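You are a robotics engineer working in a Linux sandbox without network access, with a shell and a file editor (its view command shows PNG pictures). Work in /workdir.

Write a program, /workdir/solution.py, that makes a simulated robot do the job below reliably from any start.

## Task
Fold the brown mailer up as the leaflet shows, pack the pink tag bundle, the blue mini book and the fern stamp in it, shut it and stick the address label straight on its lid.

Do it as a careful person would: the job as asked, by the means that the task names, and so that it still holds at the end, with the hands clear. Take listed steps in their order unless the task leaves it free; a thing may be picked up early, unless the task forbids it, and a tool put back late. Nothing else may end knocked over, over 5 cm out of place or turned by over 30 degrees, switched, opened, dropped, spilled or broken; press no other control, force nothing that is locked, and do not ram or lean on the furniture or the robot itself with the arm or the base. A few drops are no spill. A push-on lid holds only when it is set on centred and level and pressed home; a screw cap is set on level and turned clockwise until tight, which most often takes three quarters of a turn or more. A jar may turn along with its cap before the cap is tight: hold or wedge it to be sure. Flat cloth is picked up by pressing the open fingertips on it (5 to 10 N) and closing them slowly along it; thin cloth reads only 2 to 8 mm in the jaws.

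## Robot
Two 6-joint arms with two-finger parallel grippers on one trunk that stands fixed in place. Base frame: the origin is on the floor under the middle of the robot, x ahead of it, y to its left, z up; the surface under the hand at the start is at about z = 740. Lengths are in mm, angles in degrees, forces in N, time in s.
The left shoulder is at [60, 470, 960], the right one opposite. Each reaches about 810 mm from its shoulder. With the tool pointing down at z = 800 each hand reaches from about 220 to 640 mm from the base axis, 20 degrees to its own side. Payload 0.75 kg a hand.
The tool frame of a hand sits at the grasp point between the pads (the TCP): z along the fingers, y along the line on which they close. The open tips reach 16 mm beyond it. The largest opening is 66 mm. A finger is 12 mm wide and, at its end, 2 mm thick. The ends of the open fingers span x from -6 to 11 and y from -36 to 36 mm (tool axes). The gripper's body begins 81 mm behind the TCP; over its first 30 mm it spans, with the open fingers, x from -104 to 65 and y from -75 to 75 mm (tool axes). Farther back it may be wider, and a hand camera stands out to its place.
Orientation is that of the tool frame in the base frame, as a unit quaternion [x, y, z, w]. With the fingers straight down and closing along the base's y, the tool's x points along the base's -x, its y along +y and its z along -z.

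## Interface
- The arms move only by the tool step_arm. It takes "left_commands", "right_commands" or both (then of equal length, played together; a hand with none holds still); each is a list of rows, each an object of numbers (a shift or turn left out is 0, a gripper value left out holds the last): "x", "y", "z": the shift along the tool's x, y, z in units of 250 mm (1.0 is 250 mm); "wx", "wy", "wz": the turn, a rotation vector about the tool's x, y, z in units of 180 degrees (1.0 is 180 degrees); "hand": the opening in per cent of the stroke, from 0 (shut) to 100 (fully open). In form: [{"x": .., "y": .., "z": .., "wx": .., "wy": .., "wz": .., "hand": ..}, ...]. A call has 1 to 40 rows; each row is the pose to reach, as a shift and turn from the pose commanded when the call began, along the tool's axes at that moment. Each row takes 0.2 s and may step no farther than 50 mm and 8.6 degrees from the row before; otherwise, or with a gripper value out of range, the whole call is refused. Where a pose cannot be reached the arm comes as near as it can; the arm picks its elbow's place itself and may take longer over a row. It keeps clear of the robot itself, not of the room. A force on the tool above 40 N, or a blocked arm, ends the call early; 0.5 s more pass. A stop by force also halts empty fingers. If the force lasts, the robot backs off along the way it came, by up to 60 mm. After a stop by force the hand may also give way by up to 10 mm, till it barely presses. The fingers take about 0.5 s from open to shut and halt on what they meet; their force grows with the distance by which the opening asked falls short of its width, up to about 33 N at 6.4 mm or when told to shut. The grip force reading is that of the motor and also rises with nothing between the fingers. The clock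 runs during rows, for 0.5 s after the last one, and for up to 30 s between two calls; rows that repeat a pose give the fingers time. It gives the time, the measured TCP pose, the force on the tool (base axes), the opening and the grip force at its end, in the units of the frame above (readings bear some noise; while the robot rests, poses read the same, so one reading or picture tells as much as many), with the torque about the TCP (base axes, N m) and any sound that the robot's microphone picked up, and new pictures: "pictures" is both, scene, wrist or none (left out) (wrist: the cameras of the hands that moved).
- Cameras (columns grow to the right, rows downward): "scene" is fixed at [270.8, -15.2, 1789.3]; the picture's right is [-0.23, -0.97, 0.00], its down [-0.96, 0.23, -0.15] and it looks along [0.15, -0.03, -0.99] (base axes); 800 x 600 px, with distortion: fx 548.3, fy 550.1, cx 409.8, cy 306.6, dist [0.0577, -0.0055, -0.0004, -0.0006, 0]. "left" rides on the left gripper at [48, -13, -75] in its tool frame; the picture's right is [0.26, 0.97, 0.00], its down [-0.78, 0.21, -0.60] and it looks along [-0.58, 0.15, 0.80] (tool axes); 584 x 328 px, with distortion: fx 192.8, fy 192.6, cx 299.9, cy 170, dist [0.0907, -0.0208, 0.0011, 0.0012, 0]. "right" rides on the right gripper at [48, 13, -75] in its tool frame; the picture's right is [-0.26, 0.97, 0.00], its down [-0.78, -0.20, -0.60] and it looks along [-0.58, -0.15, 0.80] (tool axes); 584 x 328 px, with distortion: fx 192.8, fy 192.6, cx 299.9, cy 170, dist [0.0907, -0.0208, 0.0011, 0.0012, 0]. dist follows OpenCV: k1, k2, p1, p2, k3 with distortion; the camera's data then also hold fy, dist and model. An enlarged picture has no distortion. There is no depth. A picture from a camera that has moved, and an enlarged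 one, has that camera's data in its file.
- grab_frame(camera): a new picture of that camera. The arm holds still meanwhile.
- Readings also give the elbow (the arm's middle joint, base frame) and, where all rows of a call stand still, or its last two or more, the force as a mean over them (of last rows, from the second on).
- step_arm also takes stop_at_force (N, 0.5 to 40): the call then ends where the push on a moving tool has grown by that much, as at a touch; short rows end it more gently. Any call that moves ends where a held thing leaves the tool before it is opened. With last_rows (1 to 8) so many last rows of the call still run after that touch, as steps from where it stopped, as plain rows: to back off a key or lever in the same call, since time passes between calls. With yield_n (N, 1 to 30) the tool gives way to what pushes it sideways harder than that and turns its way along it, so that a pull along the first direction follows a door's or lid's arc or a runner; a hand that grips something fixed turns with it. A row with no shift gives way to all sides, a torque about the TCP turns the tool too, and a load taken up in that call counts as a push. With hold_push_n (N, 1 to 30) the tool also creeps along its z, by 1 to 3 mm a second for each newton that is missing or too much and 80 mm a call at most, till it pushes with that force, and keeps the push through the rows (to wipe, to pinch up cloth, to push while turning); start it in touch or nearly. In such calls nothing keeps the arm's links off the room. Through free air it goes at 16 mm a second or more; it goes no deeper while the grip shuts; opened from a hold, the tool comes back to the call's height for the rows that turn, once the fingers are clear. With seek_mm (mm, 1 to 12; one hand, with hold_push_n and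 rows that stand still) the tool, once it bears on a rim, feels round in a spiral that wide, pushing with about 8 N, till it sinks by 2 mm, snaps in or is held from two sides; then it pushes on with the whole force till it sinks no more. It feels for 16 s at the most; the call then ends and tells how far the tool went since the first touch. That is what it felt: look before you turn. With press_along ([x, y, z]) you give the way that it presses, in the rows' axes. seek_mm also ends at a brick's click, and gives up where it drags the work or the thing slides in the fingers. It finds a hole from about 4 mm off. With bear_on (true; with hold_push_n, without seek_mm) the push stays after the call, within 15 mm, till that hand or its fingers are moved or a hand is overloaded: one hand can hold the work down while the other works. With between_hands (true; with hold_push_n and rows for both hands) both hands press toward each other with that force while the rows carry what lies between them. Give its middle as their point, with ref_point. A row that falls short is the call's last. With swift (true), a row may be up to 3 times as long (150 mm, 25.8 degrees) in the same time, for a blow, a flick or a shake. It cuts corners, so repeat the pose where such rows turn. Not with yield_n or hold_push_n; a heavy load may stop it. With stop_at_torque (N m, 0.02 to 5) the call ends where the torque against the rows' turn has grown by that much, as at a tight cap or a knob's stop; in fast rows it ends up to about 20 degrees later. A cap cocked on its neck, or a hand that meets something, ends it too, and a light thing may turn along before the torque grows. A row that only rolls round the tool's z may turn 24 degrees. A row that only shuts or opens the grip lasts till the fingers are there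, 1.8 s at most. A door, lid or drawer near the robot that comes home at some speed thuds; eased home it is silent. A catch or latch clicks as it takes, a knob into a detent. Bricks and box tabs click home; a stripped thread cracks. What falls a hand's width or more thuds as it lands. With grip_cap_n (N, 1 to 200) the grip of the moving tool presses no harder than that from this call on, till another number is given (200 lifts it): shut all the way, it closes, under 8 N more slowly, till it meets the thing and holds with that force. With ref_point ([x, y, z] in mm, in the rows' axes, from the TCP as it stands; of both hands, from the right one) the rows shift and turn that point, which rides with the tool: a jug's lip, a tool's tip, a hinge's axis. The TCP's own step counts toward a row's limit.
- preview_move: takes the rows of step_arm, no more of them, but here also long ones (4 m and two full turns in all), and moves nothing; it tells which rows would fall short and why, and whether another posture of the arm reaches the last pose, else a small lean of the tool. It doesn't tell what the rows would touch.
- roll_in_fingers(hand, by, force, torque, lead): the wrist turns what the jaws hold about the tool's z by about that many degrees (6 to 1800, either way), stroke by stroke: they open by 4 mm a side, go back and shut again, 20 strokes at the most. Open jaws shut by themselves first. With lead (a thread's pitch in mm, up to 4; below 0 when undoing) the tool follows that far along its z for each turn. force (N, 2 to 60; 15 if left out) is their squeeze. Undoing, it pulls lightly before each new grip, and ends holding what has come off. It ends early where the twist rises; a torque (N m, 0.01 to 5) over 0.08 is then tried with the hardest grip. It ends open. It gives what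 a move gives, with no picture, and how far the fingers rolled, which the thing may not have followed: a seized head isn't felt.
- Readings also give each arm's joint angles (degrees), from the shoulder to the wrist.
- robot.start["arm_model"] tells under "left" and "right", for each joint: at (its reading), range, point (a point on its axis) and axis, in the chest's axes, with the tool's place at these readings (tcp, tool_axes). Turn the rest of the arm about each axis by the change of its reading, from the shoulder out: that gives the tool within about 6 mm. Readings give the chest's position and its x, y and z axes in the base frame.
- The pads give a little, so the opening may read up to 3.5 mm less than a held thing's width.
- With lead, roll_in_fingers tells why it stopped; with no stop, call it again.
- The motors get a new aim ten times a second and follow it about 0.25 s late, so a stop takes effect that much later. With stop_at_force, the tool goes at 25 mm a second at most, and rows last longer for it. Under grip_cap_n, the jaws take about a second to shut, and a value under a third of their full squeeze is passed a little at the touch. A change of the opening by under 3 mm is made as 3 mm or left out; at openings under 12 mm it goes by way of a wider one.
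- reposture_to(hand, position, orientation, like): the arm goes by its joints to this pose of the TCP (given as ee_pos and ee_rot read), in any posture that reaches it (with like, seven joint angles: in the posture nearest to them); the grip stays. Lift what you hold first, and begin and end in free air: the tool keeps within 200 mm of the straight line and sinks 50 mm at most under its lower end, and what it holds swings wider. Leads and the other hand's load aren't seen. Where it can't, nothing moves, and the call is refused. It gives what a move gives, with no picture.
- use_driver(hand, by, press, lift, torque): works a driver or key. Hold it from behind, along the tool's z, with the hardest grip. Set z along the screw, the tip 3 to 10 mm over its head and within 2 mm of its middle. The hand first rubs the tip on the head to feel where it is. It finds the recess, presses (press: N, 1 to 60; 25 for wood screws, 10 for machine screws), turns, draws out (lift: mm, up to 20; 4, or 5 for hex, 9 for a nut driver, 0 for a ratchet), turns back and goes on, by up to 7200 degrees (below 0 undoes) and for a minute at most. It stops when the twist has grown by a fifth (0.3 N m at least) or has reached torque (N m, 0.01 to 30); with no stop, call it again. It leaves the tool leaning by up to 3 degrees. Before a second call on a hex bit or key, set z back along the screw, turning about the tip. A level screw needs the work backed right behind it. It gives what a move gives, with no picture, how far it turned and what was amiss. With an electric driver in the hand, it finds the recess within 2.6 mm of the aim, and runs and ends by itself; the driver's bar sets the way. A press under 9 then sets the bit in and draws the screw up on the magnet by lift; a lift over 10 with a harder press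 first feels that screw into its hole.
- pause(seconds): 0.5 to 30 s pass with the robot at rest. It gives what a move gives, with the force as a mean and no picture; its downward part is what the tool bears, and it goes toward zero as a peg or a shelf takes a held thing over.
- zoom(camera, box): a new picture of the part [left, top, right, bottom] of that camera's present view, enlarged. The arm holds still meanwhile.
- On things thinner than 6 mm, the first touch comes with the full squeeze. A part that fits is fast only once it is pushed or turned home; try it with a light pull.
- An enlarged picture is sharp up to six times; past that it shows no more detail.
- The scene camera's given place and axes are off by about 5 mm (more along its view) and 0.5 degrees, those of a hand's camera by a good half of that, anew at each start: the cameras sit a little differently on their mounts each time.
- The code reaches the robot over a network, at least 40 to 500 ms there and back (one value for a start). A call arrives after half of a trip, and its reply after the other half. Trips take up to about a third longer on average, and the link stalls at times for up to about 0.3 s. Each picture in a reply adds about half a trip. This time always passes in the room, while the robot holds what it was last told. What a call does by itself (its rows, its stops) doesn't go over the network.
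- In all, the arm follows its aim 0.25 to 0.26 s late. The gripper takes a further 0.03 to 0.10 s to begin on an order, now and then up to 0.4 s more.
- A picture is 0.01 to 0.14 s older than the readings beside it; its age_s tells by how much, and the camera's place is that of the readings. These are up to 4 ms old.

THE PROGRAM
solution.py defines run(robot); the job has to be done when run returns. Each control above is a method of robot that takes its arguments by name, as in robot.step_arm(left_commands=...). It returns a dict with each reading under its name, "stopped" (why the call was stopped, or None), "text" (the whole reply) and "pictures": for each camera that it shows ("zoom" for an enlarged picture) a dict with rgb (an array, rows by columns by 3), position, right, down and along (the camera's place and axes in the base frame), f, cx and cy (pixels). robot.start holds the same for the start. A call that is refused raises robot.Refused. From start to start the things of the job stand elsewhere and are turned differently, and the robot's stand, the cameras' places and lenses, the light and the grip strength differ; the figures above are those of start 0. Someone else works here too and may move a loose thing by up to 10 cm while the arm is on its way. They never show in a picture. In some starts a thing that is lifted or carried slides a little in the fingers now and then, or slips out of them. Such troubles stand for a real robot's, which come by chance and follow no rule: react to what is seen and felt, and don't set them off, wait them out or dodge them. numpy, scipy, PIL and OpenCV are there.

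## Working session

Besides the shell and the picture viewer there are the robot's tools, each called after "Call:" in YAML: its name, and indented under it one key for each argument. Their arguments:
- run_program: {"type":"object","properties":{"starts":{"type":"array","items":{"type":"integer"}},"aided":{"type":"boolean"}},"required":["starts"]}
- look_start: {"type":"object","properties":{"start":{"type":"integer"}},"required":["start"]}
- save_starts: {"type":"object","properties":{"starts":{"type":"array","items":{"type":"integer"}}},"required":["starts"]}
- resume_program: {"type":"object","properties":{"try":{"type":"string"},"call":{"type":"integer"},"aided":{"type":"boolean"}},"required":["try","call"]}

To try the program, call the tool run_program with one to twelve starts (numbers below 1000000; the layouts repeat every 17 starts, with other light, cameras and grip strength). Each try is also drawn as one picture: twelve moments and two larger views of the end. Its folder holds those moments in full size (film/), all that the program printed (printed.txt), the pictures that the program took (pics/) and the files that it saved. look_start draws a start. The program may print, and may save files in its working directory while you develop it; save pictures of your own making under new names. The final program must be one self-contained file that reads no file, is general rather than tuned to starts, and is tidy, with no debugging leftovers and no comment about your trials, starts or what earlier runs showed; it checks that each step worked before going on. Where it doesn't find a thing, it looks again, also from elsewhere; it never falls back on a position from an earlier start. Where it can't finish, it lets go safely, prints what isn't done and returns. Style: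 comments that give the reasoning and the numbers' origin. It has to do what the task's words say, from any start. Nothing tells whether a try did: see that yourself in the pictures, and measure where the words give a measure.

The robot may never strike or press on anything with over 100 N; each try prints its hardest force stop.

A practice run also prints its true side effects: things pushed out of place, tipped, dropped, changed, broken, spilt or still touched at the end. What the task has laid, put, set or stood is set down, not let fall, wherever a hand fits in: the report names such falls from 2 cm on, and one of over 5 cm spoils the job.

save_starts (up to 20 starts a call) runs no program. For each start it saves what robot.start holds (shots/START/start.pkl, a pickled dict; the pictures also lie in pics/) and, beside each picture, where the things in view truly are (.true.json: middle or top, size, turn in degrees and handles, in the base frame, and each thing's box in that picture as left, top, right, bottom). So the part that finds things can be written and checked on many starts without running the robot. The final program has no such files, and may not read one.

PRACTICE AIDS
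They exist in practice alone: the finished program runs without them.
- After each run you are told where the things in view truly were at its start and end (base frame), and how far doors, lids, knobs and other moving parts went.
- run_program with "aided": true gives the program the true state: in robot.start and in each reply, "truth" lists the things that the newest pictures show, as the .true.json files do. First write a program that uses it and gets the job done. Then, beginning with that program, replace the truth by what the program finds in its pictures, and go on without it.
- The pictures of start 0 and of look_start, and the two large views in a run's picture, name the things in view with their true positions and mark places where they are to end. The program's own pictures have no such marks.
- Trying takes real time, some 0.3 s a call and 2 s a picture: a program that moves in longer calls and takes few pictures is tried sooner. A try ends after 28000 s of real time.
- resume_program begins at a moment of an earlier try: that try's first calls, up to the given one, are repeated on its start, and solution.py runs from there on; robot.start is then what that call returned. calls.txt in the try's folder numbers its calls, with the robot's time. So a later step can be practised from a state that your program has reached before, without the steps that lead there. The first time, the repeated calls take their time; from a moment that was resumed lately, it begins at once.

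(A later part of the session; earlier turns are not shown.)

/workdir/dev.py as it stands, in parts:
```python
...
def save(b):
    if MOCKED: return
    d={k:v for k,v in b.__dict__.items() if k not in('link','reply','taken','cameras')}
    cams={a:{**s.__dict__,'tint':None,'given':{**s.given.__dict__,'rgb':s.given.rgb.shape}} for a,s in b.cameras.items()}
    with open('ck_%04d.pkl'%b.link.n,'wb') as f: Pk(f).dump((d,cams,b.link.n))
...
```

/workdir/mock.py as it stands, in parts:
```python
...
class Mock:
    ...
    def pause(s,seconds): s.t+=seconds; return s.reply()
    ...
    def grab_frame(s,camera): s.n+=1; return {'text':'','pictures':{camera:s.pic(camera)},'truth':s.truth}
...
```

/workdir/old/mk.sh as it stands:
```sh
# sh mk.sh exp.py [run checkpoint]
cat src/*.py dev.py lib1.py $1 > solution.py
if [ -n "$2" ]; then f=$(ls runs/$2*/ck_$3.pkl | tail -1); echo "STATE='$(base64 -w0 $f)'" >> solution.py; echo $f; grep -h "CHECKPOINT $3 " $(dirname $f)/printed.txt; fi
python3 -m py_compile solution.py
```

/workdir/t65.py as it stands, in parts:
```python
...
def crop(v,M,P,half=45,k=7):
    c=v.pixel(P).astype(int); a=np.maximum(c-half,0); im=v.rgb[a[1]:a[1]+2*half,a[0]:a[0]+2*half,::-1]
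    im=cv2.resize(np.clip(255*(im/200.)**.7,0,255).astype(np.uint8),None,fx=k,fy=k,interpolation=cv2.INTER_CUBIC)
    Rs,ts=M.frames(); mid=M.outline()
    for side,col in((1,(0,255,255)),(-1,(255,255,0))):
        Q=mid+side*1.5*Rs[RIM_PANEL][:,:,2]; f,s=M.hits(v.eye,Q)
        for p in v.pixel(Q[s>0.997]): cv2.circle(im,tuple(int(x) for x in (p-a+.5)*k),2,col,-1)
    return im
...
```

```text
truly, at the start (base frame, mm): brown mailer middle [301.0, -63.0, 741.0], turned -77.0 degrees; pink tag bundle middle [423.0, 306.0, 748.0], turned -69.0 degrees; brown mailer inside top [305.0, -62.0, 743.0], turned -77.0 degrees; blue mini book middle [547.0, 287.0, 748.0], turned 21.0 degrees; fern stamp middle [307.0, 278.0, 748.0], turned -53.0 degrees; address label middle [363.0, -446.0, 815.0], turned -112.0 degrees; brown mailer right outer wall middle [331.0, -189.0, 741.0], turned to 0.0 degrees (shut 90.0, open 0.0); brown mailer right back ear middle [422.0, -155.0, 741.0], turned to 0.0 degrees (shut 90.0, open 0.0); brown mailer right wall top middle [340.0, -228.0, 741.0], turned to 0.0 degrees (shut 90.0, open 0.0); brown mailer back wall middle [397.0, -40.0, 741.0], turned to -0.0 degrees (shut 90.0, open 0.0); brown mailer right front ear middle [234.0, -199.0, 741.0], turned to -0.0 degrees (shut 90.0, open 0.0); brown mailer front wall middle [206.0, -85.0, 741.0], turned to 0.0 degrees (shut 90.0, open 0.0); brown mailer right inner wall middle [349.0, -266.0, 741.0], turned to 0.0 degrees (shut 90.0, open 0.0); brown mailer left inner wall middle [253.0, 141.0, 741.0], turned to 0.0 degrees (shut 90.0, open 0.0); brown mailer left back ear middle [368.0, 74.0, 741.0], turned to 0.0 degrees (shut 90.0, open 0.0); brown mailer left wall top middle [262.0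, 103.0, 741.0], turned to 0.0 degrees (shut 90.0, open 0.0)
truly, at the end (base frame, mm): brown mailer middle [372.0, -23.0, 741.0], turned -90.0 degrees; pink tag bundle middle [373.0, -21.0, 751.0], turned 179.0 degrees; brown mailer inside top [376.0, -23.0, 743.0], turned -90.0 degrees; blue mini book middle [374.0, -24.0, 767.0], turned 0.0 degrees; fern stamp middle [377.0, -22.0, 784.0], turned -179.0 degrees; address label middle [371.0, -45.0, 814.0], turned -91.0 degrees; label feeder middle [398.0, -460.0, 777.0], turned -112.0 degrees; brown mailer right wall top middle [371.0, -114.0, 815.0], turned to 82.4 degrees (shut 90.0, open 0.0); brown mailer left wall top middle [372.0, 67.0, 815.0], turned to 81.4 degrees (shut 90.0, open 0.0); brown mailer right front ear middle [337.0, -113.0, 777.0], turned to 89.6 degrees (shut 90.0, open 0.0); brown mailer right outer wall middle [371.0, -117.0, 778.0], turned to 89.7 degrees (shut 90.0, open 0.0); brown mailer right inner wall middle [371.0, -110.0, 779.0], turned to 97.0 degrees (shut 90.0, open 0.0); brown mailer left front ear middle [338.0, 67.0, 777.0], turned to 89.6 degrees (shut 90.0, open 0.0); brown mailer right lid wing middle [373.0, -100.0, 785.0], turned to 100.6 degrees (shut 90.0, open 0.0); brown mailer left outer wall middle [372.0, 70.0, 778.0], turned to 89.7 degrees (shut 90.0, open 0.0); brown mailer right back ear middle [404.0, -114.0, 776.0], turned to 89.6 degrees (shut 90.0, open 0.0)
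truly, parts that move: brown mailer right outer wall turns from 90 (shut) to 0 (open) degrees: 0 at the start, -0.1 to 90.5 on the way, 89.7 at the end; brown mailer right back ear turns from 90 (shut) to 0 (open) degrees: 0 at the start, -39.8 to 150 on the way, 89.6 at the end; brown mailer right wall top turns from 90 (shut) to 0 (open) degrees: 0 at the start, -1.3 to 98.3 on the way, 82.4 at the end; brown mailer back wall turns from 90 (shut) to 0 (open) degrees: -0 at the start, -0 to 151 on the way, 90.7 at the end; brown mailer right front ear turns from 90 (shut) to 0 (open) degrees: -0 at the start, -32.7 to 145.5 on the way, 89.6 at the end; brown mailer front wall turns from 90 (shut) to 0 (open) degrees: 0 at the start, 0 to 148.2 on the way, 89.4 at the end; brown mailer right inner wall turns from 90 (shut) to 0 (open) degrees: 0 at the start, 0 to 106.4 on the way, 97 at the end; brown mailer left inner wall turns from 90 (shut) to 0 (open) degrees: 0 at the start, 0 to 109.1 on the way, 97.9 at the end
The label lies 1 degrees off straight.
The mailer is folded, packed, shut and labelled.

start 209: the program ran to its end; ended at 1534 s after 875 calls; force stops 0; side effects: none; picture: runs/080_start209/film.png
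truly, at the start (base frame, mm): brown mailer middle [280.0, -38.0, 741.0], turned -74.0 degrees; pink tag bundle middle [434.0, 328.0, 748.0], turned -90.0 degrees; brown mailer inside top [283.0, -37.0, 743.0], turned -74.0 degrees; blue mini book middle [542.0, 295.0, 748.0], turned 105.0 degrees; fern stamp middle [354.0, 337.0, 748.0], turned -81.0 degrees; address label middle [403.0, -382.0, 815.0], turned -60.0 degrees; brown mailer back wall middle [374.0, -10.0, 741.0], turned to -0.0 degrees (shut 90.0, open 0.0); brown mailer right back ear middle [405.0, -124.0, 741.0], turned to 0.0 degrees (shut 90.0, open 0.0); brown mailer right outer wall middle [316.0, -163.0, 741.0], turned to 0.0 degrees (shut 90.0, open 0.0); brown mailer left lid wing middle [436.0, 122.0, 741.0], turned to 0.0 degrees (shut 90.0, open 0.0); brown mailer lid middle [466.0, 17.0, 741.0], turned to -0.0 degrees (shut 90.0, open 0.0); brown mailer right wall top middle [327.0, -201.0, 741.0], turned to 0.0 degrees (shut 90.0, open 0.0); brown mailer right lid wing middle [497.0, -88.0, 741.0], turned to 0.0 degrees (shut 90.0, open 0.0); brown mailer left back ear middle [339.0, 102.0, 741.0], turned to 0.0 degrees (shut 90.0, open 0.0); brown mailer front wall middle [186.0, -65.0, 741.0], turned to 0.0 degrees (shut 90.0, open 0.0); brown mailer right front ear middle [220.0, -178.0, 741.0], turned to -0.0 degrees (shut 90.0, open 0.0)
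truly, at the end (base frame, mm): brown mailer middle [374.0, -24.0, 741.0], turned -89.0 degrees; pink tag bundle middle [381.0, -24.0, 751.0], turned -179.0 degrees; brown mailer inside top [378.0, -24.0, 743.0], turned -89.0 degrees; blue mini book middle [380.0, -26.0, 767.0], turned 1.0 degrees; fern stamp middle [378.0, -25.0, 784.0], turned -178.0 degrees; address label middle [377.0, -46.0, 814.0], turned -89.0 degrees; label feeder middle [436.0, -363.0, 777.0], turned -60.0 degrees; brown mailer right wall top middle [375.0, -114.0, 815.0], turned to 81.9 degrees (shut 90.0, open 0.0); brown mailer left wall top middle [372.0, 66.0, 815.0], turned to 80.9 degrees (shut 90.0, open 0.0); brown mailer right front ear middle [341.0, -115.0, 777.0], turned to 89.6 degrees (shut 90.0, open 0.0); brown mailer right outer wall middle [376.0, -118.0, 778.0], turned to 89.7 degrees (shut 90.0, open 0.0); brown mailer right inner wall middle [375.0, -111.0, 779.0], turned to 97.5 degrees (shut 90.0, open 0.0); brown mailer left outer wall middle [372.0, 69.0, 778.0], turned to 89.7 degrees (shut 90.0, open 0.0); brown mailer left front ear middle [338.0, 65.0, 777.0], turned to 89.6 degrees (shut 90.0, open 0.0); brown mailer right lid wing middle [377.0, -101.0, 785.0], turned to 100.5 degrees (shut 90.0, open 0.0); brown mailer left inner wall middle [372.0, 62.0, 780.0], turned to 98.5 degrees (shut 90.0, open 0.0)
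truly, parts that move: brown mailer back wall turns from 90 (shut) to 0 (open) degrees: -0 at the start, -0.1 to 154.4 on the way, 90.7 at the end; brown mailer right back ear turns from 90 (shut) to 0 (open) degrees: 0 at the start, -28.2 to 148.6 on the way, 89.6 at the end; brown mailer right outer wall turns from 90 (shut) to 0 (open) degrees: 0 at the start, -1.3 to 90.4 on the way, 89.7 at the end; brown mailer left lid wing turns from 90 (shut) to 0 (open) degrees: 0 at the start, -9.5 to 172 on the way, 100.2 at the end; brown mailer lid turns from 90 (shut) to 0 (open) degrees: -0 at the start, -2.3 to 91.5 on the way, 91.5 at the end; brown mailer right wall top turns from 90 (shut) to 0 (open) degrees: 0 at the start, -1.1 to 98.3 on the way, 81.9 at the end; brown mailer right lid wing turns from 90 (shut) to 0 (open) degrees: 0 at the start, -0.3 to 172 on the way, 100.5 at the end; brown mailer left back ear turns from 90 (shut) to 0 (open) degrees: 0 at the start, -49.4 to 153.8 on the way, 89.6 at the end
The label lies 0 degrees off straight.
The mailer is folded, packed, shut and labelled.

start 210: the program ran to its end; ended at 1948 s after 1006 calls; force stops 0; side effects: none; picture: runs/080_start210/film.png
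truly, at the start (base frame, mm): brown mailer middle [317.0, 68.0, 741.0], turned -85.0 degrees; pink tag bundle middle [465.0, 350.0, 748.0], turned -93.0 degrees; brown mailer inside top [321.0, 69.0, 743.0], turned -85.0 degrees; blue mini book middle [562.0, 365.0, 748.0], turned -102.0 degrees; fern stamp middle [355.0, 401.0, 748.0], turned 43.0 degrees; address label middle [463.0, -277.0, 815.0], turned -118.0 degrees; brown mailer right outer wall middle [329.0, -61.0, 741.0], turned to 0.0 degrees (shut 90.0, open 0.0); brown mailer right back ear middle [424.0, -41.0, 741.0], turned to 0.0 degrees (shut 90.0, open 0.0); brown mailer right wall top middle [332.0, -101.0, 741.0], turned to 0.0 degrees (shut 90.0, open 0.0); brown mailer back wall middle [415.0, 77.0, 741.0], turned to -0.0 degrees (shut 90.0, open 0.0); brown mailer right inner wall middle [336.0, -140.0, 741.0], turned to 0.0 degrees (shut 90.0, open 0.0); brown mailer right front ear middle [231.0, -57.0, 741.0], turned to -0.0 degrees (shut 90.0, open 0.0); brown mailer front wall middle [220.0, 60.0, 741.0], turned to 0.0 degrees (shut 90.0, open 0.0); brown mailer right lid wing middle [521.0, -24.0, 741.0], turned to 0.0 degrees (shut 90.0, open 0.0); brown mailer lid middle [511.0, 85.0, 741.0], turned to -0.0 degrees (shut 90.0, open 0.0); brown mailer left back ear middle [403.0, 194.0, 741.0], turned to 0.0 degrees (shut 90.0, open 0.0)
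truly, at the end (base frame, mm): brown mailer middle [375.0, -25.0, 741.0], turned -90.0 degrees; brown mailer inside top [379.0, -25.0, 743.0], turned -90.0 degrees; blue mini book middle [376.0, -24.0, 767.0], turned 179.0 degrees; fern stamp middle [374.0, -25.0, 784.0], turned 0.0 degrees; address label middle [375.0, -45.0, 814.0], turned -90.0 degrees; label feeder middle [496.0, -295.0, 777.0], turned -118.0 degrees; brown mailer right wall top middle [374.0, -116.0, 815.0], turned to 81.3 degrees (shut 90.0, open 0.0); brown mailer left wall top middle [375.0, 65.0, 815.0], turned to 81.4 degrees (shut 90.0, open 0.0); brown mailer right front ear middle [340.0, -115.0, 777.0], turned to 89.6 degrees (shut 90.0, open 0.0); brown mailer right outer wall middle [374.0, -119.0, 778.0], turned to 89.7 degrees (shut 90.0, open 0.0); brown mailer right inner wall middle [374.0, -112.0, 780.0], turned to 98.1 degrees (shut 90.0, open 0.0); brown mailer left front ear middle [341.0, 65.0, 777.0], turned to 89.6 degrees (shut 90.0, open 0.0); brown mailer left outer wall middle [375.0, 68.0, 778.0], turned to 89.7 degrees (shut 90.0, open 0.0); brown mailer right lid wing middle [376.0, -102.0, 785.0], turned to 100.5 degrees (shut 90.0, open 0.0); brown mailer left inner wall middle [375.0, 61.0, 780.0], turned to 97.9 degrees (shut 90.0, open 0.0); brown mailer right back ear middle [407.0, -116.0, 776.0], turned to 89.6 degrees (shut 90.0, open 0.0)
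truly, parts that move: brown mailer right outer wall turns from 90 (shut) to 0 (open) degrees: 0 at the start, 0 to 90.4 on the way, 89.7 at the end; brown mailer right back ear turns from 90 (shut) to 0 (open) degrees: 0 at the start, -27.8 to 150.4 on the way, 89.6 at the end; brown mailer right wall top turns from 90 (shut) to 0 (open) degrees: 0 at the start, -1.1 to 98.3 on the way, 81.3 at the end; brown mailer back wall turns from 90 (shut) to 0 (open) degrees: -0 at the start, -0 to 154.1 on the way, 90.7 at the end; brown mailer right inner wall turns from 90 (shut) to 0 (open) degrees: 0 at the start, 0 to 105.6 on the way, 98.1 at the end; brown mailer right front ear turns from 90 (shut) to 0 (open) degrees: -0 at the start, -48 to 146.5 on the way, 89.6 at the end; brown mailer front wall turns from 90 (shut) to 0 (open) degrees: 0 at the start, 0 to 152 on the way, 89.4 at the end; brown mailer right lid wing turns from 90 (shut) to 0 (open) degrees: 0 at the start, -0.2 to 172 on the way, 100.5 at the end
stopped in row 7 (left hand): the held thing left the tool; the commanded pose is now the measured one; letting go and looking again
the blue mini book is not between the jaws; letting go and looking again
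The label lies 0 degrees off straight.
The mailer is folded, packed, shut and labelled.

start 211: the program ran to its end; ended at 1605 s after 876 calls; force stops 0; side effects: none; picture: runs/080_start211/film.png
truly, at the start (base frame, mm): brown mailer middle [311.0, -16.0, 741.0], turned -67.0 degrees; pink tag bundle middle [466.0, 357.0, 748.0], turned -101.0 degrees; brown mailer inside top [314.0, -15.0, 743.0], turned -67.0 degrees; blue mini book middle [568.0, 340.0, 748.0], turned -75.0 degrees; fern stamp middle [354.0, 334.0, 748.0], turned -9.0 degrees; address label middle [494.0, -428.0, 815.0], turned -53.0 degrees; brown mailer left lid wing middle [448.0, 159.0, 741.0], turned to 0.0 degrees (shut 90.0, open 0.0); brown mailer front wall middle [220.0, -54.0, 741.0], turned to 0.0 degrees (shut 90.0, open 0.0); brown mailer right outer wall middle [361.0, -136.0, 741.0], turned to 0.0 degrees (shut 90.0, open 0.0); brown mailer right front ear middle [267.0, -162.0, 741.0], turned to -0.0 degrees (shut 90.0, open 0.0); brown mailer back wall middle [401.0, 21.0, 741.0], turned to -0.0 degrees (shut 90.0, open 0.0); brown mailer left front ear middle [176.0, 55.0, 741.0], turned to -0.0 degrees (shut 90.0, open 0.0); brown mailer left outer wall middle [261.0, 104.0, 741.0], turned to 0.0 degrees (shut 90.0, open 0.0); brown mailer left back ear middle [355.0, 129.0, 741.0], turned to 0.0 degrees (shut 90.0, open 0.0); brown mailer right wall top middle [376.0, -173.0, 741.0], turned to 0.0 degrees (shut 90.0, open 0.0); brown mailer right back ear middle [445.0, -88.0, 741.0], turned to 0.0 degrees (shut 90.0, open 0.0)
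truly, at the end (base frame, mm): brown mailer middle [371.0, -21.0, 741.0], turned -90.0 degrees; pink tag bundle middle [373.0, -19.0, 751.0], turned -180.0 degrees; brown mailer inside top [375.0, -20.0, 743.0], turned -90.0 degrees; fern stamp middle [380.0, -19.0, 784.0], turned 180.0 degrees; address label middle [370.0, -42.0, 814.0], turned -90.0 degrees; brown mailer right wall top middle [371.0, -111.0, 815.0], turned to 81.8 degrees (shut 90.0, open 0.0); brown mailer left wall top middle [371.0, 70.0, 815.0], turned to 81.1 degrees (shut 90.0, open 0.0); brown mailer right front ear middle [337.0, -111.0, 777.0], turned to 89.6 degrees (shut 90.0, open 0.0); brown mailer right outer wall middle [371.0, -114.0, 778.0], turned to 89.7 degrees (shut 90.0, open 0.0); brown mailer left front ear middle [336.0, 69.0, 777.0], turned to 89.6 degrees (shut 90.0, open 0.0); brown mailer right inner wall middle [371.0, -107.0, 779.0], turned to 97.6 degrees (shut 90.0, open 0.0); brown mailer left outer wall middle [371.0, 73.0, 778.0], turned to 89.7 degrees (shut 90.0, open 0.0); label feeder middle [525.0, -406.0, 777.0], turned -53.0 degrees; brown mailer right lid wing middle [373.0, -98.0, 785.0], turned to 100.3 degrees (shut 90.0, open 0.0); brown mailer left inner wall middle [371.0, 66.0, 780.0], turned to 98.2 degrees (shut 90.0, open 0.0); brown mailer left lid wing middle [372.0, 57.0, 785.0], turned to 100.3 degrees (shut 90.0, open 0.0)
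truly, parts that move: brown mailer left lid wing turns from 90 (shut) to 0 (open) degrees: 0 at the start, -9.2 to 172 on the way, 100.3 at the end; brown mailer front wall turns from 90 (shut) to 0 (open) degrees: 0 at the start, 0 to 154.2 on the way, 89.4 at the end; brown mailer right outer wall turns from 90 (shut) to 0 (open) degrees: 0 at the start, -0.4 to 90.7 on the way, 89.7 at the end; brown mailer right front ear turns from 90 (shut) to 0 (open) degrees: -0 at the start, -55.5 to 145.9 on the way, 89.6 at the end; brown mailer back wall turns from 90 (shut) to 0 (open) degrees: -0 at the start, -0 to 151.5 on the way, 90.7 at the end; brown mailer left front ear turns from 90 (shut) to 0 (open) degrees: -0 at the start, -55.5 to 144 on the way, 89.6 at the end; brown mailer left outer wall turns from 90 (shut) to 0 (open) degrees: 0 at the start, 0 to 92 on the way, 89.7 at the end; brown mailer left back ear turns from 90 (shut) to 0 (open) degrees: 0 at the start, -41.4 to 150.8 on the way, 89.6 at the end
The label lies 0 degrees off straight.
The mailer is folded, packed, shut and labelled.
```

```bash
cd /workdir; ls runs/080_start203 runs/080_start203/film; python3 - <<'E'
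from PIL import Image
import glob
for f in sorted(glob.glob('runs/080_start203/film/*'))[-3:]: print(f, Image.open(f).size)
E
cat runs/080_start203/printed.txt; grep -n -i "stop" runs/080_start203/calls.txt | head
```

```text
runs/080_start203:
calls.txt
film
film.png
pics
printed.txt
solution.py

runs/080_start203/film:
00_0s.png
01_46s.png
02_86s.png
03_141s.png
04_227s.png
05_361s.png
06_613s.png
07_762s.png
08_940s.png
09_1157s.png
10_1434s.png
11_1681s.png
runs/080_start203/film/09_1157s.png (640, 400)
runs/080_start203/film/10_1434s.png (640, 400)
runs/080_start203/film/11_1681s.png (640, 400)
stopped in row 1 (left hand): the force on the tool passed its limit at 40 N (the readings are from after the stop); the commanded pose is now the measured one; letting go and looking again
stopped in row 5 (left hand): the held thing left the tool; the commanded pose is now the measured one; letting go and looking again
The label lies 1 degrees off straight.
The mailer is folded, packed, shut and labelled.
```

View /workdir/runs/080_start203/film.png

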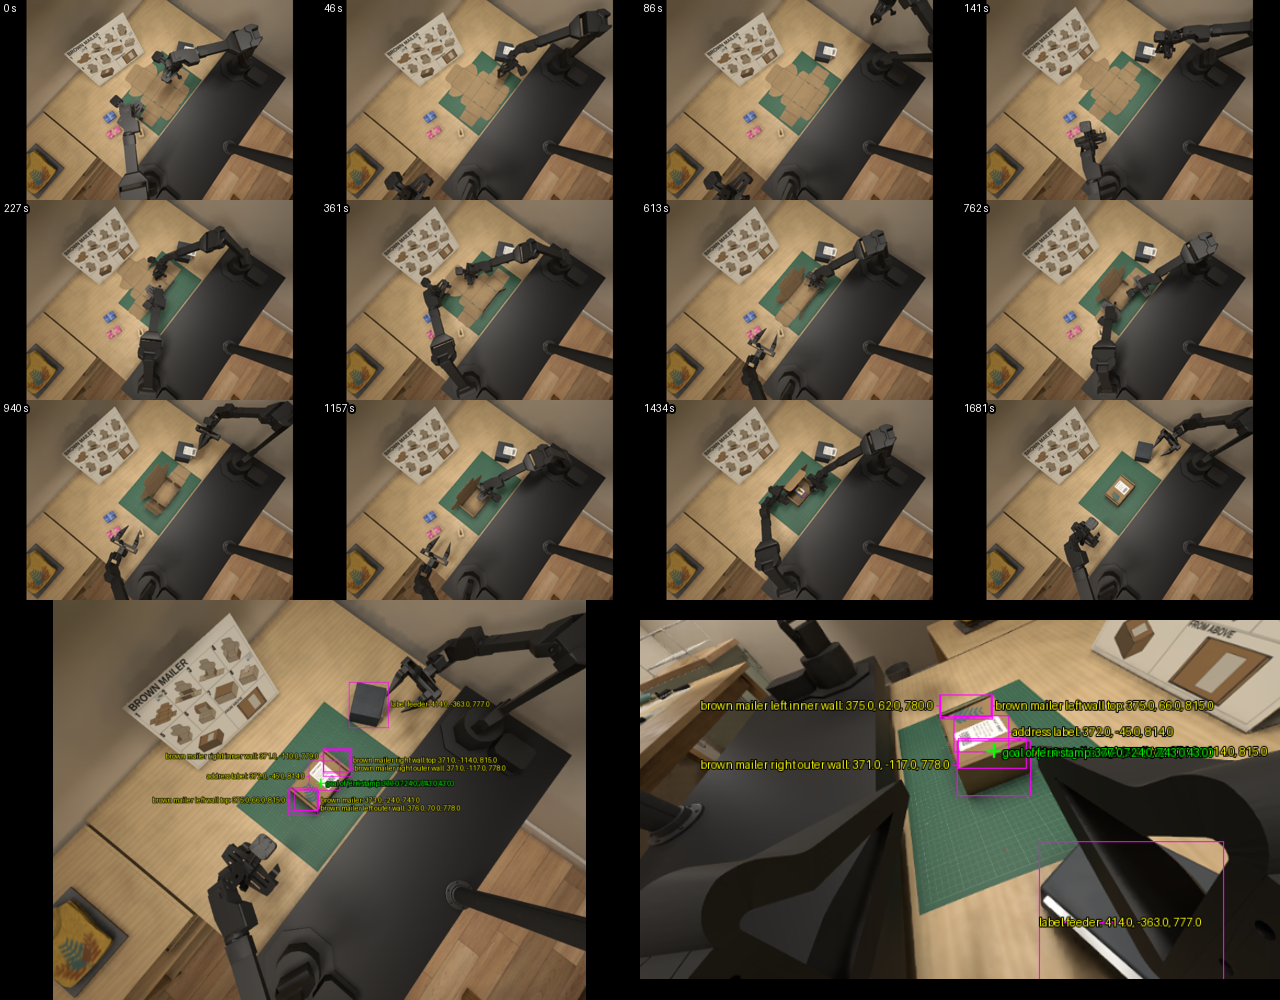

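```bash
cd /workdir && ls runs/080_start203/pics | tail -8; cat > ends.py <<'E'
import sys,glob
from PIL import Image, ImageDraw
run=sys.argv[1]
ds=sorted(glob.glob('runs/%s_start*'%run))
W,H=320,240
sheet=Image.new('RGB',(W*6,H*((len(ds)+2)//3)))
for i,d in enumerate(ds):
    a=Image.open(sorted(glob.glob(d+'/film/*'))[-1]).convert('RGB').crop((260,130,380,220)).resize((W,H),Image.LANCZOS)
    ps=sorted(glob.glob(d+'/pics/*.png')+glob.glob(d+'/pics/*.jpg'))
    b=Image.open(ps[-2]).convert('RGB'); b.thumbnail((W,H))
    x,y=(i%3)*2*W,(i//3)*H
    sheet.paste(a,(x,y)); sheet.paste(b,(x+W,y)); ImageDraw.Draw(sheet).text((x+4,y+4),d[-3:],fill='yellow')
sheet.save('view/ends_%s.png'%run)
E
python3 ends.py 080
```

```text
980_zoom.json
980_zoom.png
981_zoom.json
981_zoom.png
982_zoom.json
982_zoom.png
983_zoom.json
983_zoom.png
```

View /workdir/view/ends_080.png

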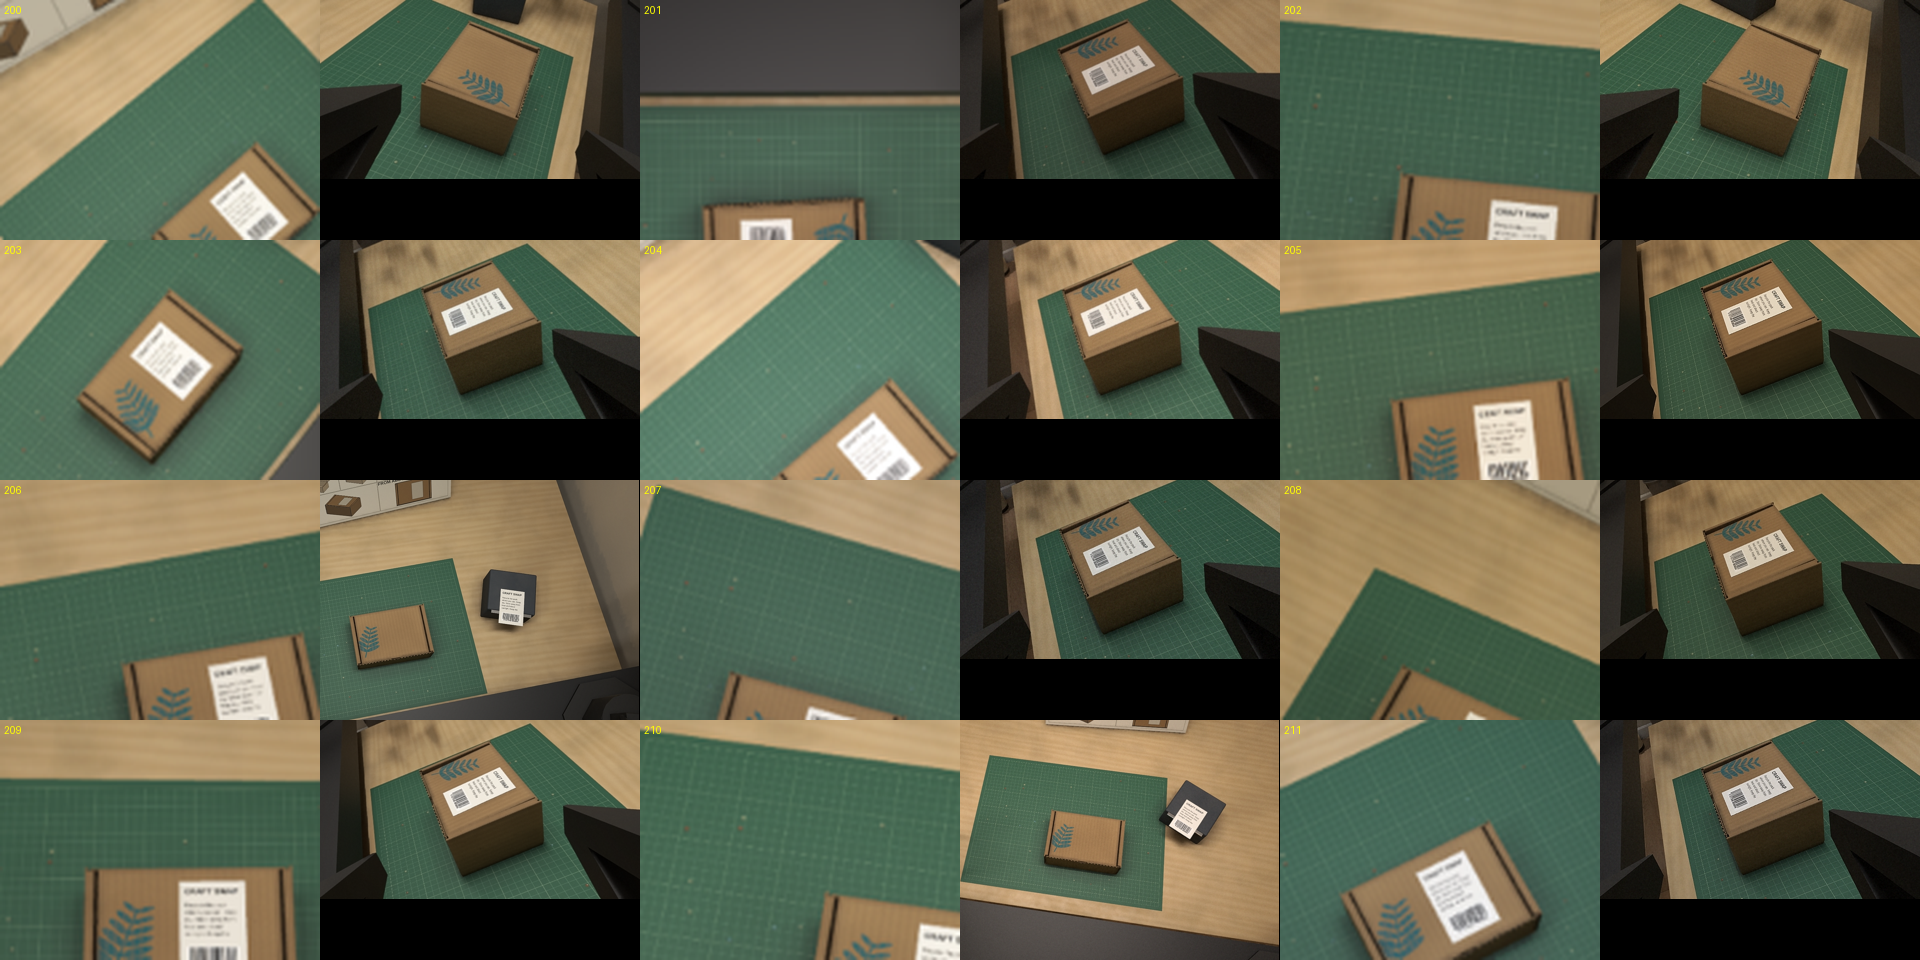

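```bash
cd /workdir && cat > ends.py <<'E'
import sys,glob,os
from PIL import Image, ImageDraw
run=sys.argv[1]
ds=sorted(glob.glob('runs/%s_start*'%run))
W,H=260,190
sheet=Image.new('RGB',(W*6,H*((len(ds)+2)//3)))
for i,d in enumerate(ds):
    a=Image.open(sorted(glob.glob(d+'/film/*'))[-1]).convert('RGB').crop((220,130,440,291)).resize((W,H),Image.LANCZOS)
    ps=sorted(glob.glob(d+'/pics/*.png'),key=lambda p:int(os.path.basename(p).split('_')[0]))
    b=Image.open(ps[-2]).convert('RGB'); w,h=b.size; b=b.crop((int(w*.2),0,int(w*.8),int(h*.95))); b.thumbnail((W,H))
    x,y=(i%3)*2*W,(i//3)*H
    sheet.paste(a,(x,y)); sheet.paste(b,(x+W,y)); ImageDraw.Draw(sheet).text((x+4,y+4),d.split('start')[1],fill='yellow')
sheet.save('view/ends_%s.png'%run)
E
python3 ends.py 080
```

```text
(no output)
```

View /workdir/view/ends_080.png

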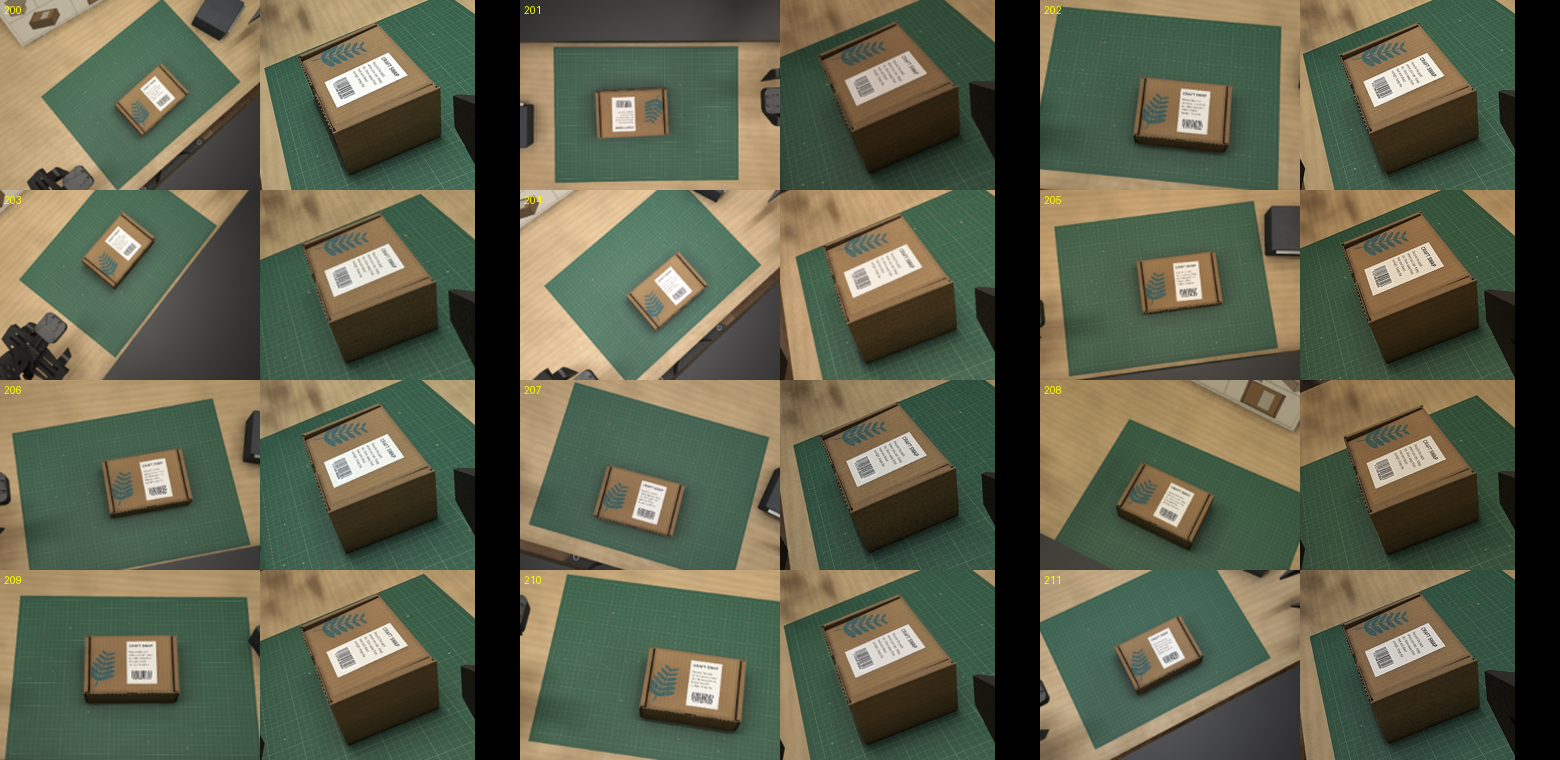

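```bash
cd /workdir
sed -n 80,200p dev.py; cat mk.sh
```

```text
        T,known=true_state(b.link.truth,(seen or mailer).folds)
    b.link.pics=pics; tilt=0
    if T and hasattr(b,'OFF'): tilt=T.tilt; T=Mailer(*mine(b,(T.x,T.y,0))[:2],T.yaw+b.OFF[1][2],T.folds)
    record(b,'track',shots,prior=plain(mailer),loose=loose,true=plain(T),known=known,where=caller(),seen=plain(seen))
    line='%d %ds %s: %s'%(b.link.n,b.link.t,caller(),short(T,known) if T else short(seen or mailer))+(' tilt %d'%tilt if tilt else '')
    if T and seen:
        bad={n:round(seen.folds[n]-T.folds[n]) for n in known if abs(seen.folds[n]-T.folds[n])>(1.9 if n in('front','back') and T.folds[n]>50 else 4 if n[:3] not in('top','inn') else 25)}
        line+=' | err %.1f %.1f %.1f %s'%(seen.x-T.x,seen.y-T.y,seen.yaw-T.yaw,bad or '')
    print(line,'q',*QS)
    return (T or seen or mailer) if TRUTH else seen
def true_thing(b,name,size):
    t=b.link.truth.get(name)
    if t: return Thing(mine(b,t['centre']),t['yaw']+b.OFF[1][2]+90*(t['size'][1]>t['size'][0]),size)
def truth_of(b,name):
    T=hasattr(b,'OFF') and true_thing(b,name.replace('label','address label'),SIZES[name])
    if T and name=='label': T.yaw=wrap(T.yaw,180)
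    return T or None
real_rec=recognise; LAST=[None]
def recognise(*a):
    LAST[0]=(1,np.zeros(3),0) if MOCKED else real_rec(*a); return LAST[0]
real_spot=spot_thing
def spot_thing(b,shot,name,guess,reach,*a):
    if MOCKED:
        b.link.grab_frame(camera='scene'); T=truth_of(b,name); T.yaw=guess.yaw+wrap(T.yaw-guess.yaw,180); return guess if b.stuck else T
    seen=real_spot(b,shot,name,guess,reach,*a); T=truth_of(b,name)
    record(b,'spot',[shot],name=name,guess=(guess.centre,guess.yaw),reach=reach,mailer=plain(b.mailer))
    print(b.link.n,'spot',name,shot.arm and shot.arm.side[0],'%.2f'%LAST[0][0],seen and (seen.centre.round(),round(seen.yaw)),seen and T and ('err',(seen.centre-T.centre).round(),round(wrap(seen.yaw-T.yaw,180))))
    return seen
real_lih=label_in_hand
def label_in_hand(b,arm,swivel):
    out=real_lih(b,arm,swivel); print(b.link.n,'label in hand',LAST[0],out,'width',arm.width); return out
real_measure=measure_robot
def measure_robot(b):
    if MOCKED:
        b.link.grab_frame(camera='scene'); b.mailer=true_state(b.link.truth,{})[0]; park(b,*b.arms)
    else: real_measure(b)
    T=true_state(b.link.truth,{})[0]
    if T: b.OFF=vec(T.x,T.y,0),vec(b.mailer.x-T.x,b.mailer.y-T.y,b.mailer.yaw-T.yaw)
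    MOCKED or print('survey',short(b.mailer),T and b.OFF[1],b.left.offsets,b.right.offsets)
class Pk(pickle.Pickler):
    def persistent_id(s,o): return o.__name__ if isinstance(o,type) and o.__module__==Arm.__module__ else None
class Unpk(pickle.Unpickler):
    def persistent_load(s,n): return globals()[n]
def save(b):
    if MOCKED: return
    d={k:v for k,v in b.__dict__.items() if k not in('link','reply','taken','cameras')}
    cams={a:{**s.__dict__,'tint':None,'given':{**s.given.__dict__,'rgb':s.given.rgb.shape}} for a,s in b.cameras.items()}
    with open('ck_%04d.pkl'%b.link.n,'wb') as f: Pk(f).dump((d,cams,b.link.n))
real_until=Bench.until
def until(b,done,step,*a,**k):
    if STATE and b.mailer and b.mailer.folds['back ear L']>60 and {'raise_front','raise_back','bend_back','set_wall'}&set(step.__code__.co_names): return
    if STATE and b.mailer and b.mailer.folds['outer L']>30 and 'step' in step.__code__.co_freevars: return
    def logged():
        if b.mailer: save(b)
        if STOP_AT and STOP_AT(b): end(); raise SystemExit
        try: step()
        except Failed:
            print('  FAILED at',b.link.n,'>'.join('%s:%d'%(f.name,f.lineno) for f in traceback.extract_tb(sys.exc_info()[2])[1:] if f.name!='<lambda>'))
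            if MOCKED: raise SystemExit
            raise
    if a and CAP: a=(min(a[0],CAP),)
    return real_until(b,done,logged,*a,**k)
Bench.until=until
def peek(b,tag):
    if MOCKED: return
    b.link.truth.clear(); pics=list(b.link.pics)
    for c in('scene','left','right'): b.link.grab_frame(camera=c)
    T,known=true_state(b.link.truth,{})
    if T: print('  %d peek %s'%(b.link.n,tag),short(Mailer(*mine(b,(T.x,T.y,0))[:2],T.yaw+b.OFF[1][2],T.folds),known),'tilt',T.tilt)
real_wait=Robot.wait
def wait(b,seconds):
    real_wait(b,seconds)
    if PEEK and seconds>10 and sys._getframe(1).f_code.co_name!='fold_front_ear': peek(b,'dwell')
Robot.wait=wait
real_move=Robot.move
def move(b,paths,*a,**k):
    try: return real_move(b,paths,*a,**k)
    finally:
        if not MOCKED and b.mailer:
            f=sys._getframe(1)
            if PEEK and f.f_code.co_name=='roll_strip' and k.get('step')==2: peek(b,'iron %s'%[round(x) for x in next(iter(paths)).miss()])
            with open('trace.txt','a') as o: o.write('%d %s:%d '%(b.link.n,f.f_code.co_name,f.f_lineno)+' | '.join('%s tip %s miss %s F %s w %.1f'%(h.side[0],b.mailer.local(h.pose()[0]).round(),h.miss()@b.mailer.R,(h.force@b.mailer.R).round(),h.width) for h in paths)+'\n')
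Robot.move=move
real_grip=Bench.grip
def grip(b,arm,force):
    real_grip(b,arm,force)
    if MOCKED: arm.width=next((s[1] for n,s in ITEMS.items() if n not in b.packed),0) if force==8 else 2.2
    else: print('  %d grip %.1f miss %s'%(b.link.n,arm.width,arm.miss()))
Bench.grip=grip
real_init=Bench.__init__
def init(b,link):
    if STATE is None: return real_init(b,link)
    d,cams,n=Unpk(io.BytesIO(base64.b64decode(STATE))).load(); b.__dict__.update(d); b.link=link; link.n=n; b.reply=link.start; b.cameras={}
    for a,s in cams.items():
        v=object.__new__(View); v.__dict__.update(s['given']); v.rgb=np.zeros(v.rgb,np.uint8); c=b.cameras[a]=object.__new__(Shot); c.__dict__.update(s); c.given=v
Bench.__init__=init
def end(): print("\n"*(0 if MOCKED else 4000))
real_run=run
def run(robot):
    try: real_run(Spy(robot))
    except SystemExit: return
    except Exception: print('CRASH',traceback.format_exc()[-900:])
    end()
real_peel=peel_label
def peel_label(b,arm):
    s=real_peel(b,arm); print('label style',s,'tilt',round(np.degrees(np.arccos(abs(arm.pose()[1][2,1]))))); return s
real_note=Robot.note
def note(b,reply):
    for arm in b.arms: arm.force=vec(*reply[arm.side+'_contact_force'])
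    return real_note(b,reply)
Robot.note=note
# sh mk.sh [extra.py|-] [run call]
cat src/*.py dev.py > solution.py
if [ -n "$1" ] && [ "$1" != - ]; then cat $1 >> solution.py; fi
if [ -n "$2" ]; then f=$(ls runs/$2*/ck_$(printf %04d $3).pkl | tail -1); echo "STATE='$(base64 -w0 $f)'" >> solution.py; echo $f; fi
python3 -m py_compile solution.py
```

```bash
cd /workdir && python3 - <<'E'
for r in ('080_start203','079_start121'):
    L=[l.split() for l in open('runs/%s/calls.txt'%r) if l[0].isdigit()]
    s=''
    for i,l in enumerate(L):
        c={'step_arm':'.','zoom':'z','reposture_to':'R','pause':'P','grab_frame':'g'}[l[3]]
        if c=='P': c='\n[%s %ds]P'%(l[0],float(l[1])-float(L[i-1][1]))
        s+=c
    print(r,s,'\n')
E
```

```text
080_start203 RRgzR
[6 1s]PgR
[9 1s]PgR
[12 1s]PgR
[15 1s]PgR
[18 1s]PgR
[21 1s]PgR
[24 1s]PgR
[27 1s]PgR
[30 1s]PgR
[33 1s]PgRR
[37 1s]PgR
[40 1s]PgR
[43 1s]PgR
[46 1s]PgR
[49 1s]PgR
[52 1s]PgR
[55 1s]PgR
[58 1s]PgR
[61 1s]PgR
[64 1s]PgRgzRzRzRzRzRR..........R.R.zzzRR........R.R.zzzR.....zzR.........................R.R.zzzR..zzR......
[166 12s]P...R.R.zzzRR.........R.R.zzzRR.........R.R.zzzR.....zzR...................R.R.zzzR.....zzR..........R....z...
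[276 12s]P....R.R.zzzR.....zzR.....
[302 12s]P...R.R.zzzR.....R.zzzRR.........R.R.zzzR...zzR.....
[354 12s]P..R.zzR........
[370 12s]P...R.zzR.....z.R.......
[394 12s]P..R.zzR........
[410 12s]P...R.zz.RR.......R.R.zzzR....zzR..........................R.R.zzzR.....zzR.......
[492 6s]P...R.zz.R.....R.zzzR.....zzR.....R.zz.........zz.....R.zzzR....zzR...........................R.R.zzzR....zzR......
[607 6s]P...R.zzR.......R.zz.......zz.....R.zzzRzR.z..........R.zzzRzR.z...z.zz.........R.zzzRzR.z...z....R.zzzRzR.z........z.zz........R.zzzRzR.z...z.zz........R.zzzzzzR...zzR............R.zzR......
[798 3s]P...R.zzR....z...R......
[822 3s]P...R.zz...R.zzzR.....zzR....z....R.R.zzzRzR...z.........zzR....z.RRR.........R........R.R.zzzzR.................... 

079_start121 RRgzR
[6 1s]PgR
[9 1s]PgR
[12 1s]PgR
[15 1s]PgR
[18 1s]PgR
[21 1s]PgR
[24 1s]PgR
[27 1s]PgR
[30 1s]PgR
[33 1s]PgRR
[37 1s]PgR
[40 1s]PgR
[43 1s]PgR
[46 1s]PgR
[49 1s]PgR
[52 1s]PgR
[55 1s]PgR
[58 1s]PgR
[61 1s]PgR
[64 1s]PgRgzRzRzRzRzRR..........R.R.zzzRR..........R.R.zzzR.....zzR.........................R.R.zzzR....zzR.........................R.R.zzzR...zzR......
[209 12s]P...R.R.zzzRR..........R.R.zzzRR.........R.R.zzzR.....zzR...................R.R.zzzR.....zzR..........R.....z...
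[321 12s]P....R.R.zzzR....zzR.....
[346 12s]P...R.R.zzzR.......R.zzzRR..........R.R.zzzR.....zzR.....
[403 12s]P..R.zzR.........
[420 12s]P...R.zzR....z.R.....
[441 12s]P..R.zzR.........
[458 12s]P...R.zzR.....z.R...........................R.R.zzzR.....zzR.....
[523 6s]P...R.zz.R.....R.zzzR..zzR.......R.zz......zz......zz.......zz.....R.zzzR........zz...R.zzzR.....zzR...........................R.R.zzzR.....zzR...........................R.R.zzzR.....zzR....
[713 6s]P......R.R.zzzR.....zzR........R.zz......zz......zz........zz.....R.zzzRzR.z.......z.zz.........R.zzzRzR.z........z.zz.........R.zzzRzR.z......z.zz..........R.zzzzzzR....zzR............R.zzR......
[909 3s]P...R.zzR.....z...R......
[934 3s]P...R.zz...R.zzzR.....zzR....z....R.R.zzzRzR....z.......zzRRR.z.RRR.........R........R.R.zzzzR.................... 
```

```bash
cd /workdir && sed -n 640,668p runs/080_start203/calls.txt; ls runs/080_start203/pics | grep png | sed -n '140,165p' | tr '\n' ' '; ls *.py | tr '\n' ' '; cat c.py
```

```text
640 1173.6 s step_arm
641 1176.8 s reposture_to
642 1177.9 s step_arm
643 1178.0 s zoom
644 1178.1 s zoom
645 1178.3 s zoom
646 1181.2 s reposture_to
647 1181.3 s zoom
648 1184.9 s reposture_to
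649 1186.1 s step_arm
650 1186.2 s zoom
651 1187.6 s step_arm
652 1188.4 s step_arm
653 1189.2 s step_arm
654 1190.0 s step_arm
655 1191.4 s step_arm
656 1192.2 s step_arm
657 1192.9 s step_arm
658 1193.7 s step_arm
659 1194.9 s step_arm
660 1198.7 s step_arm
661 1201.4 s reposture_to
662 1202.2 s step_arm
663 1202.3 s zoom
664 1202.5 s zoom
665 1202.6 s zoom
666 1216.5 s reposture_to
667 1216.5 s zoom
668 1220.3 s reposture_to
753_zoom.png 756_zoom.png 760_zoom.png 767_zoom.png 768_zoom.png 769_zoom.png 772_zoom.png 775_zoom.png 784_zoom.png 786_zoom.png 787_zoom.png 798_zoom.png 799_zoom.png 800_zoom.png 802_zoom.png 805_zoom.png 809_zoom.png 811_zoom.png 812_zoom.png 824_zoom.png 825_zoom.png 826_zoom.png 827_zoom.png 828_zoom.png 829_zoom.png 834_zoom.png c.py dev.py dry.py e.py ed.py ends.py ev.py ev2.py g.py k.py lib1.py ls_looks.py mock.py ms.py pk.py s.py sm.py solution.py t1.py t10.py t2.py t3.py t4.py t5.py t6.py t60.py t61.py t62.py t63.py t64.py t65.py t66.py t67.py t7.py t70.py t71.py t72.py t73.py t74.py t75.py t76.py t8.py t80.py t81.py t82.py t83.py t84.py t85.py t86.py t87.py t9.py t90.py unused.py util.py v.py x1.py x2.py x3.py x4.py x5.py x6.py x7.py x8.py # c.py run call,call,.. [cols] [scale]: pictures of these calls
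import sys,glob
from util import *
run=glob.glob('runs/'+sys.argv[1])[0]
fs=sorted(glob.glob(run+'/pics/*.png'),key=lambda f:(int(f.split('/')[-1].split('_')[0]),f))[3:]
calls=[int(l.split()[0]) for l in open(run+'/calls.txt') if 'zoom' in l or 'grab' in l]
assert len(calls)==len(fs),(len(calls),len(fs))
m=dict(zip(calls,fs))
grid([m[int(c)] for c in sys.argv[2].split(',')],int(sys.argv[3]) if len(sys.argv)>3 else 3,'view/g.png',float(sys.argv[4]) if len(sys.argv)>4 else 0.7)
```

```bash
cd /workdir && cat > solution.py <<'E'
def run(robot):
    print(robot.start['text'][:900])
    for c in ('scene','left','right'):
        r=robot.grab_frame(camera=c)
        for t in r.get('truth') or []:
            if not t['name'].startswith('brown'): print(c,t['name'],t.get('centre'),t.get('yaw'),t.get('tilt'))
    print(robot.pause(seconds=1)['text'][:500])
E
```

```text
(no output)
```

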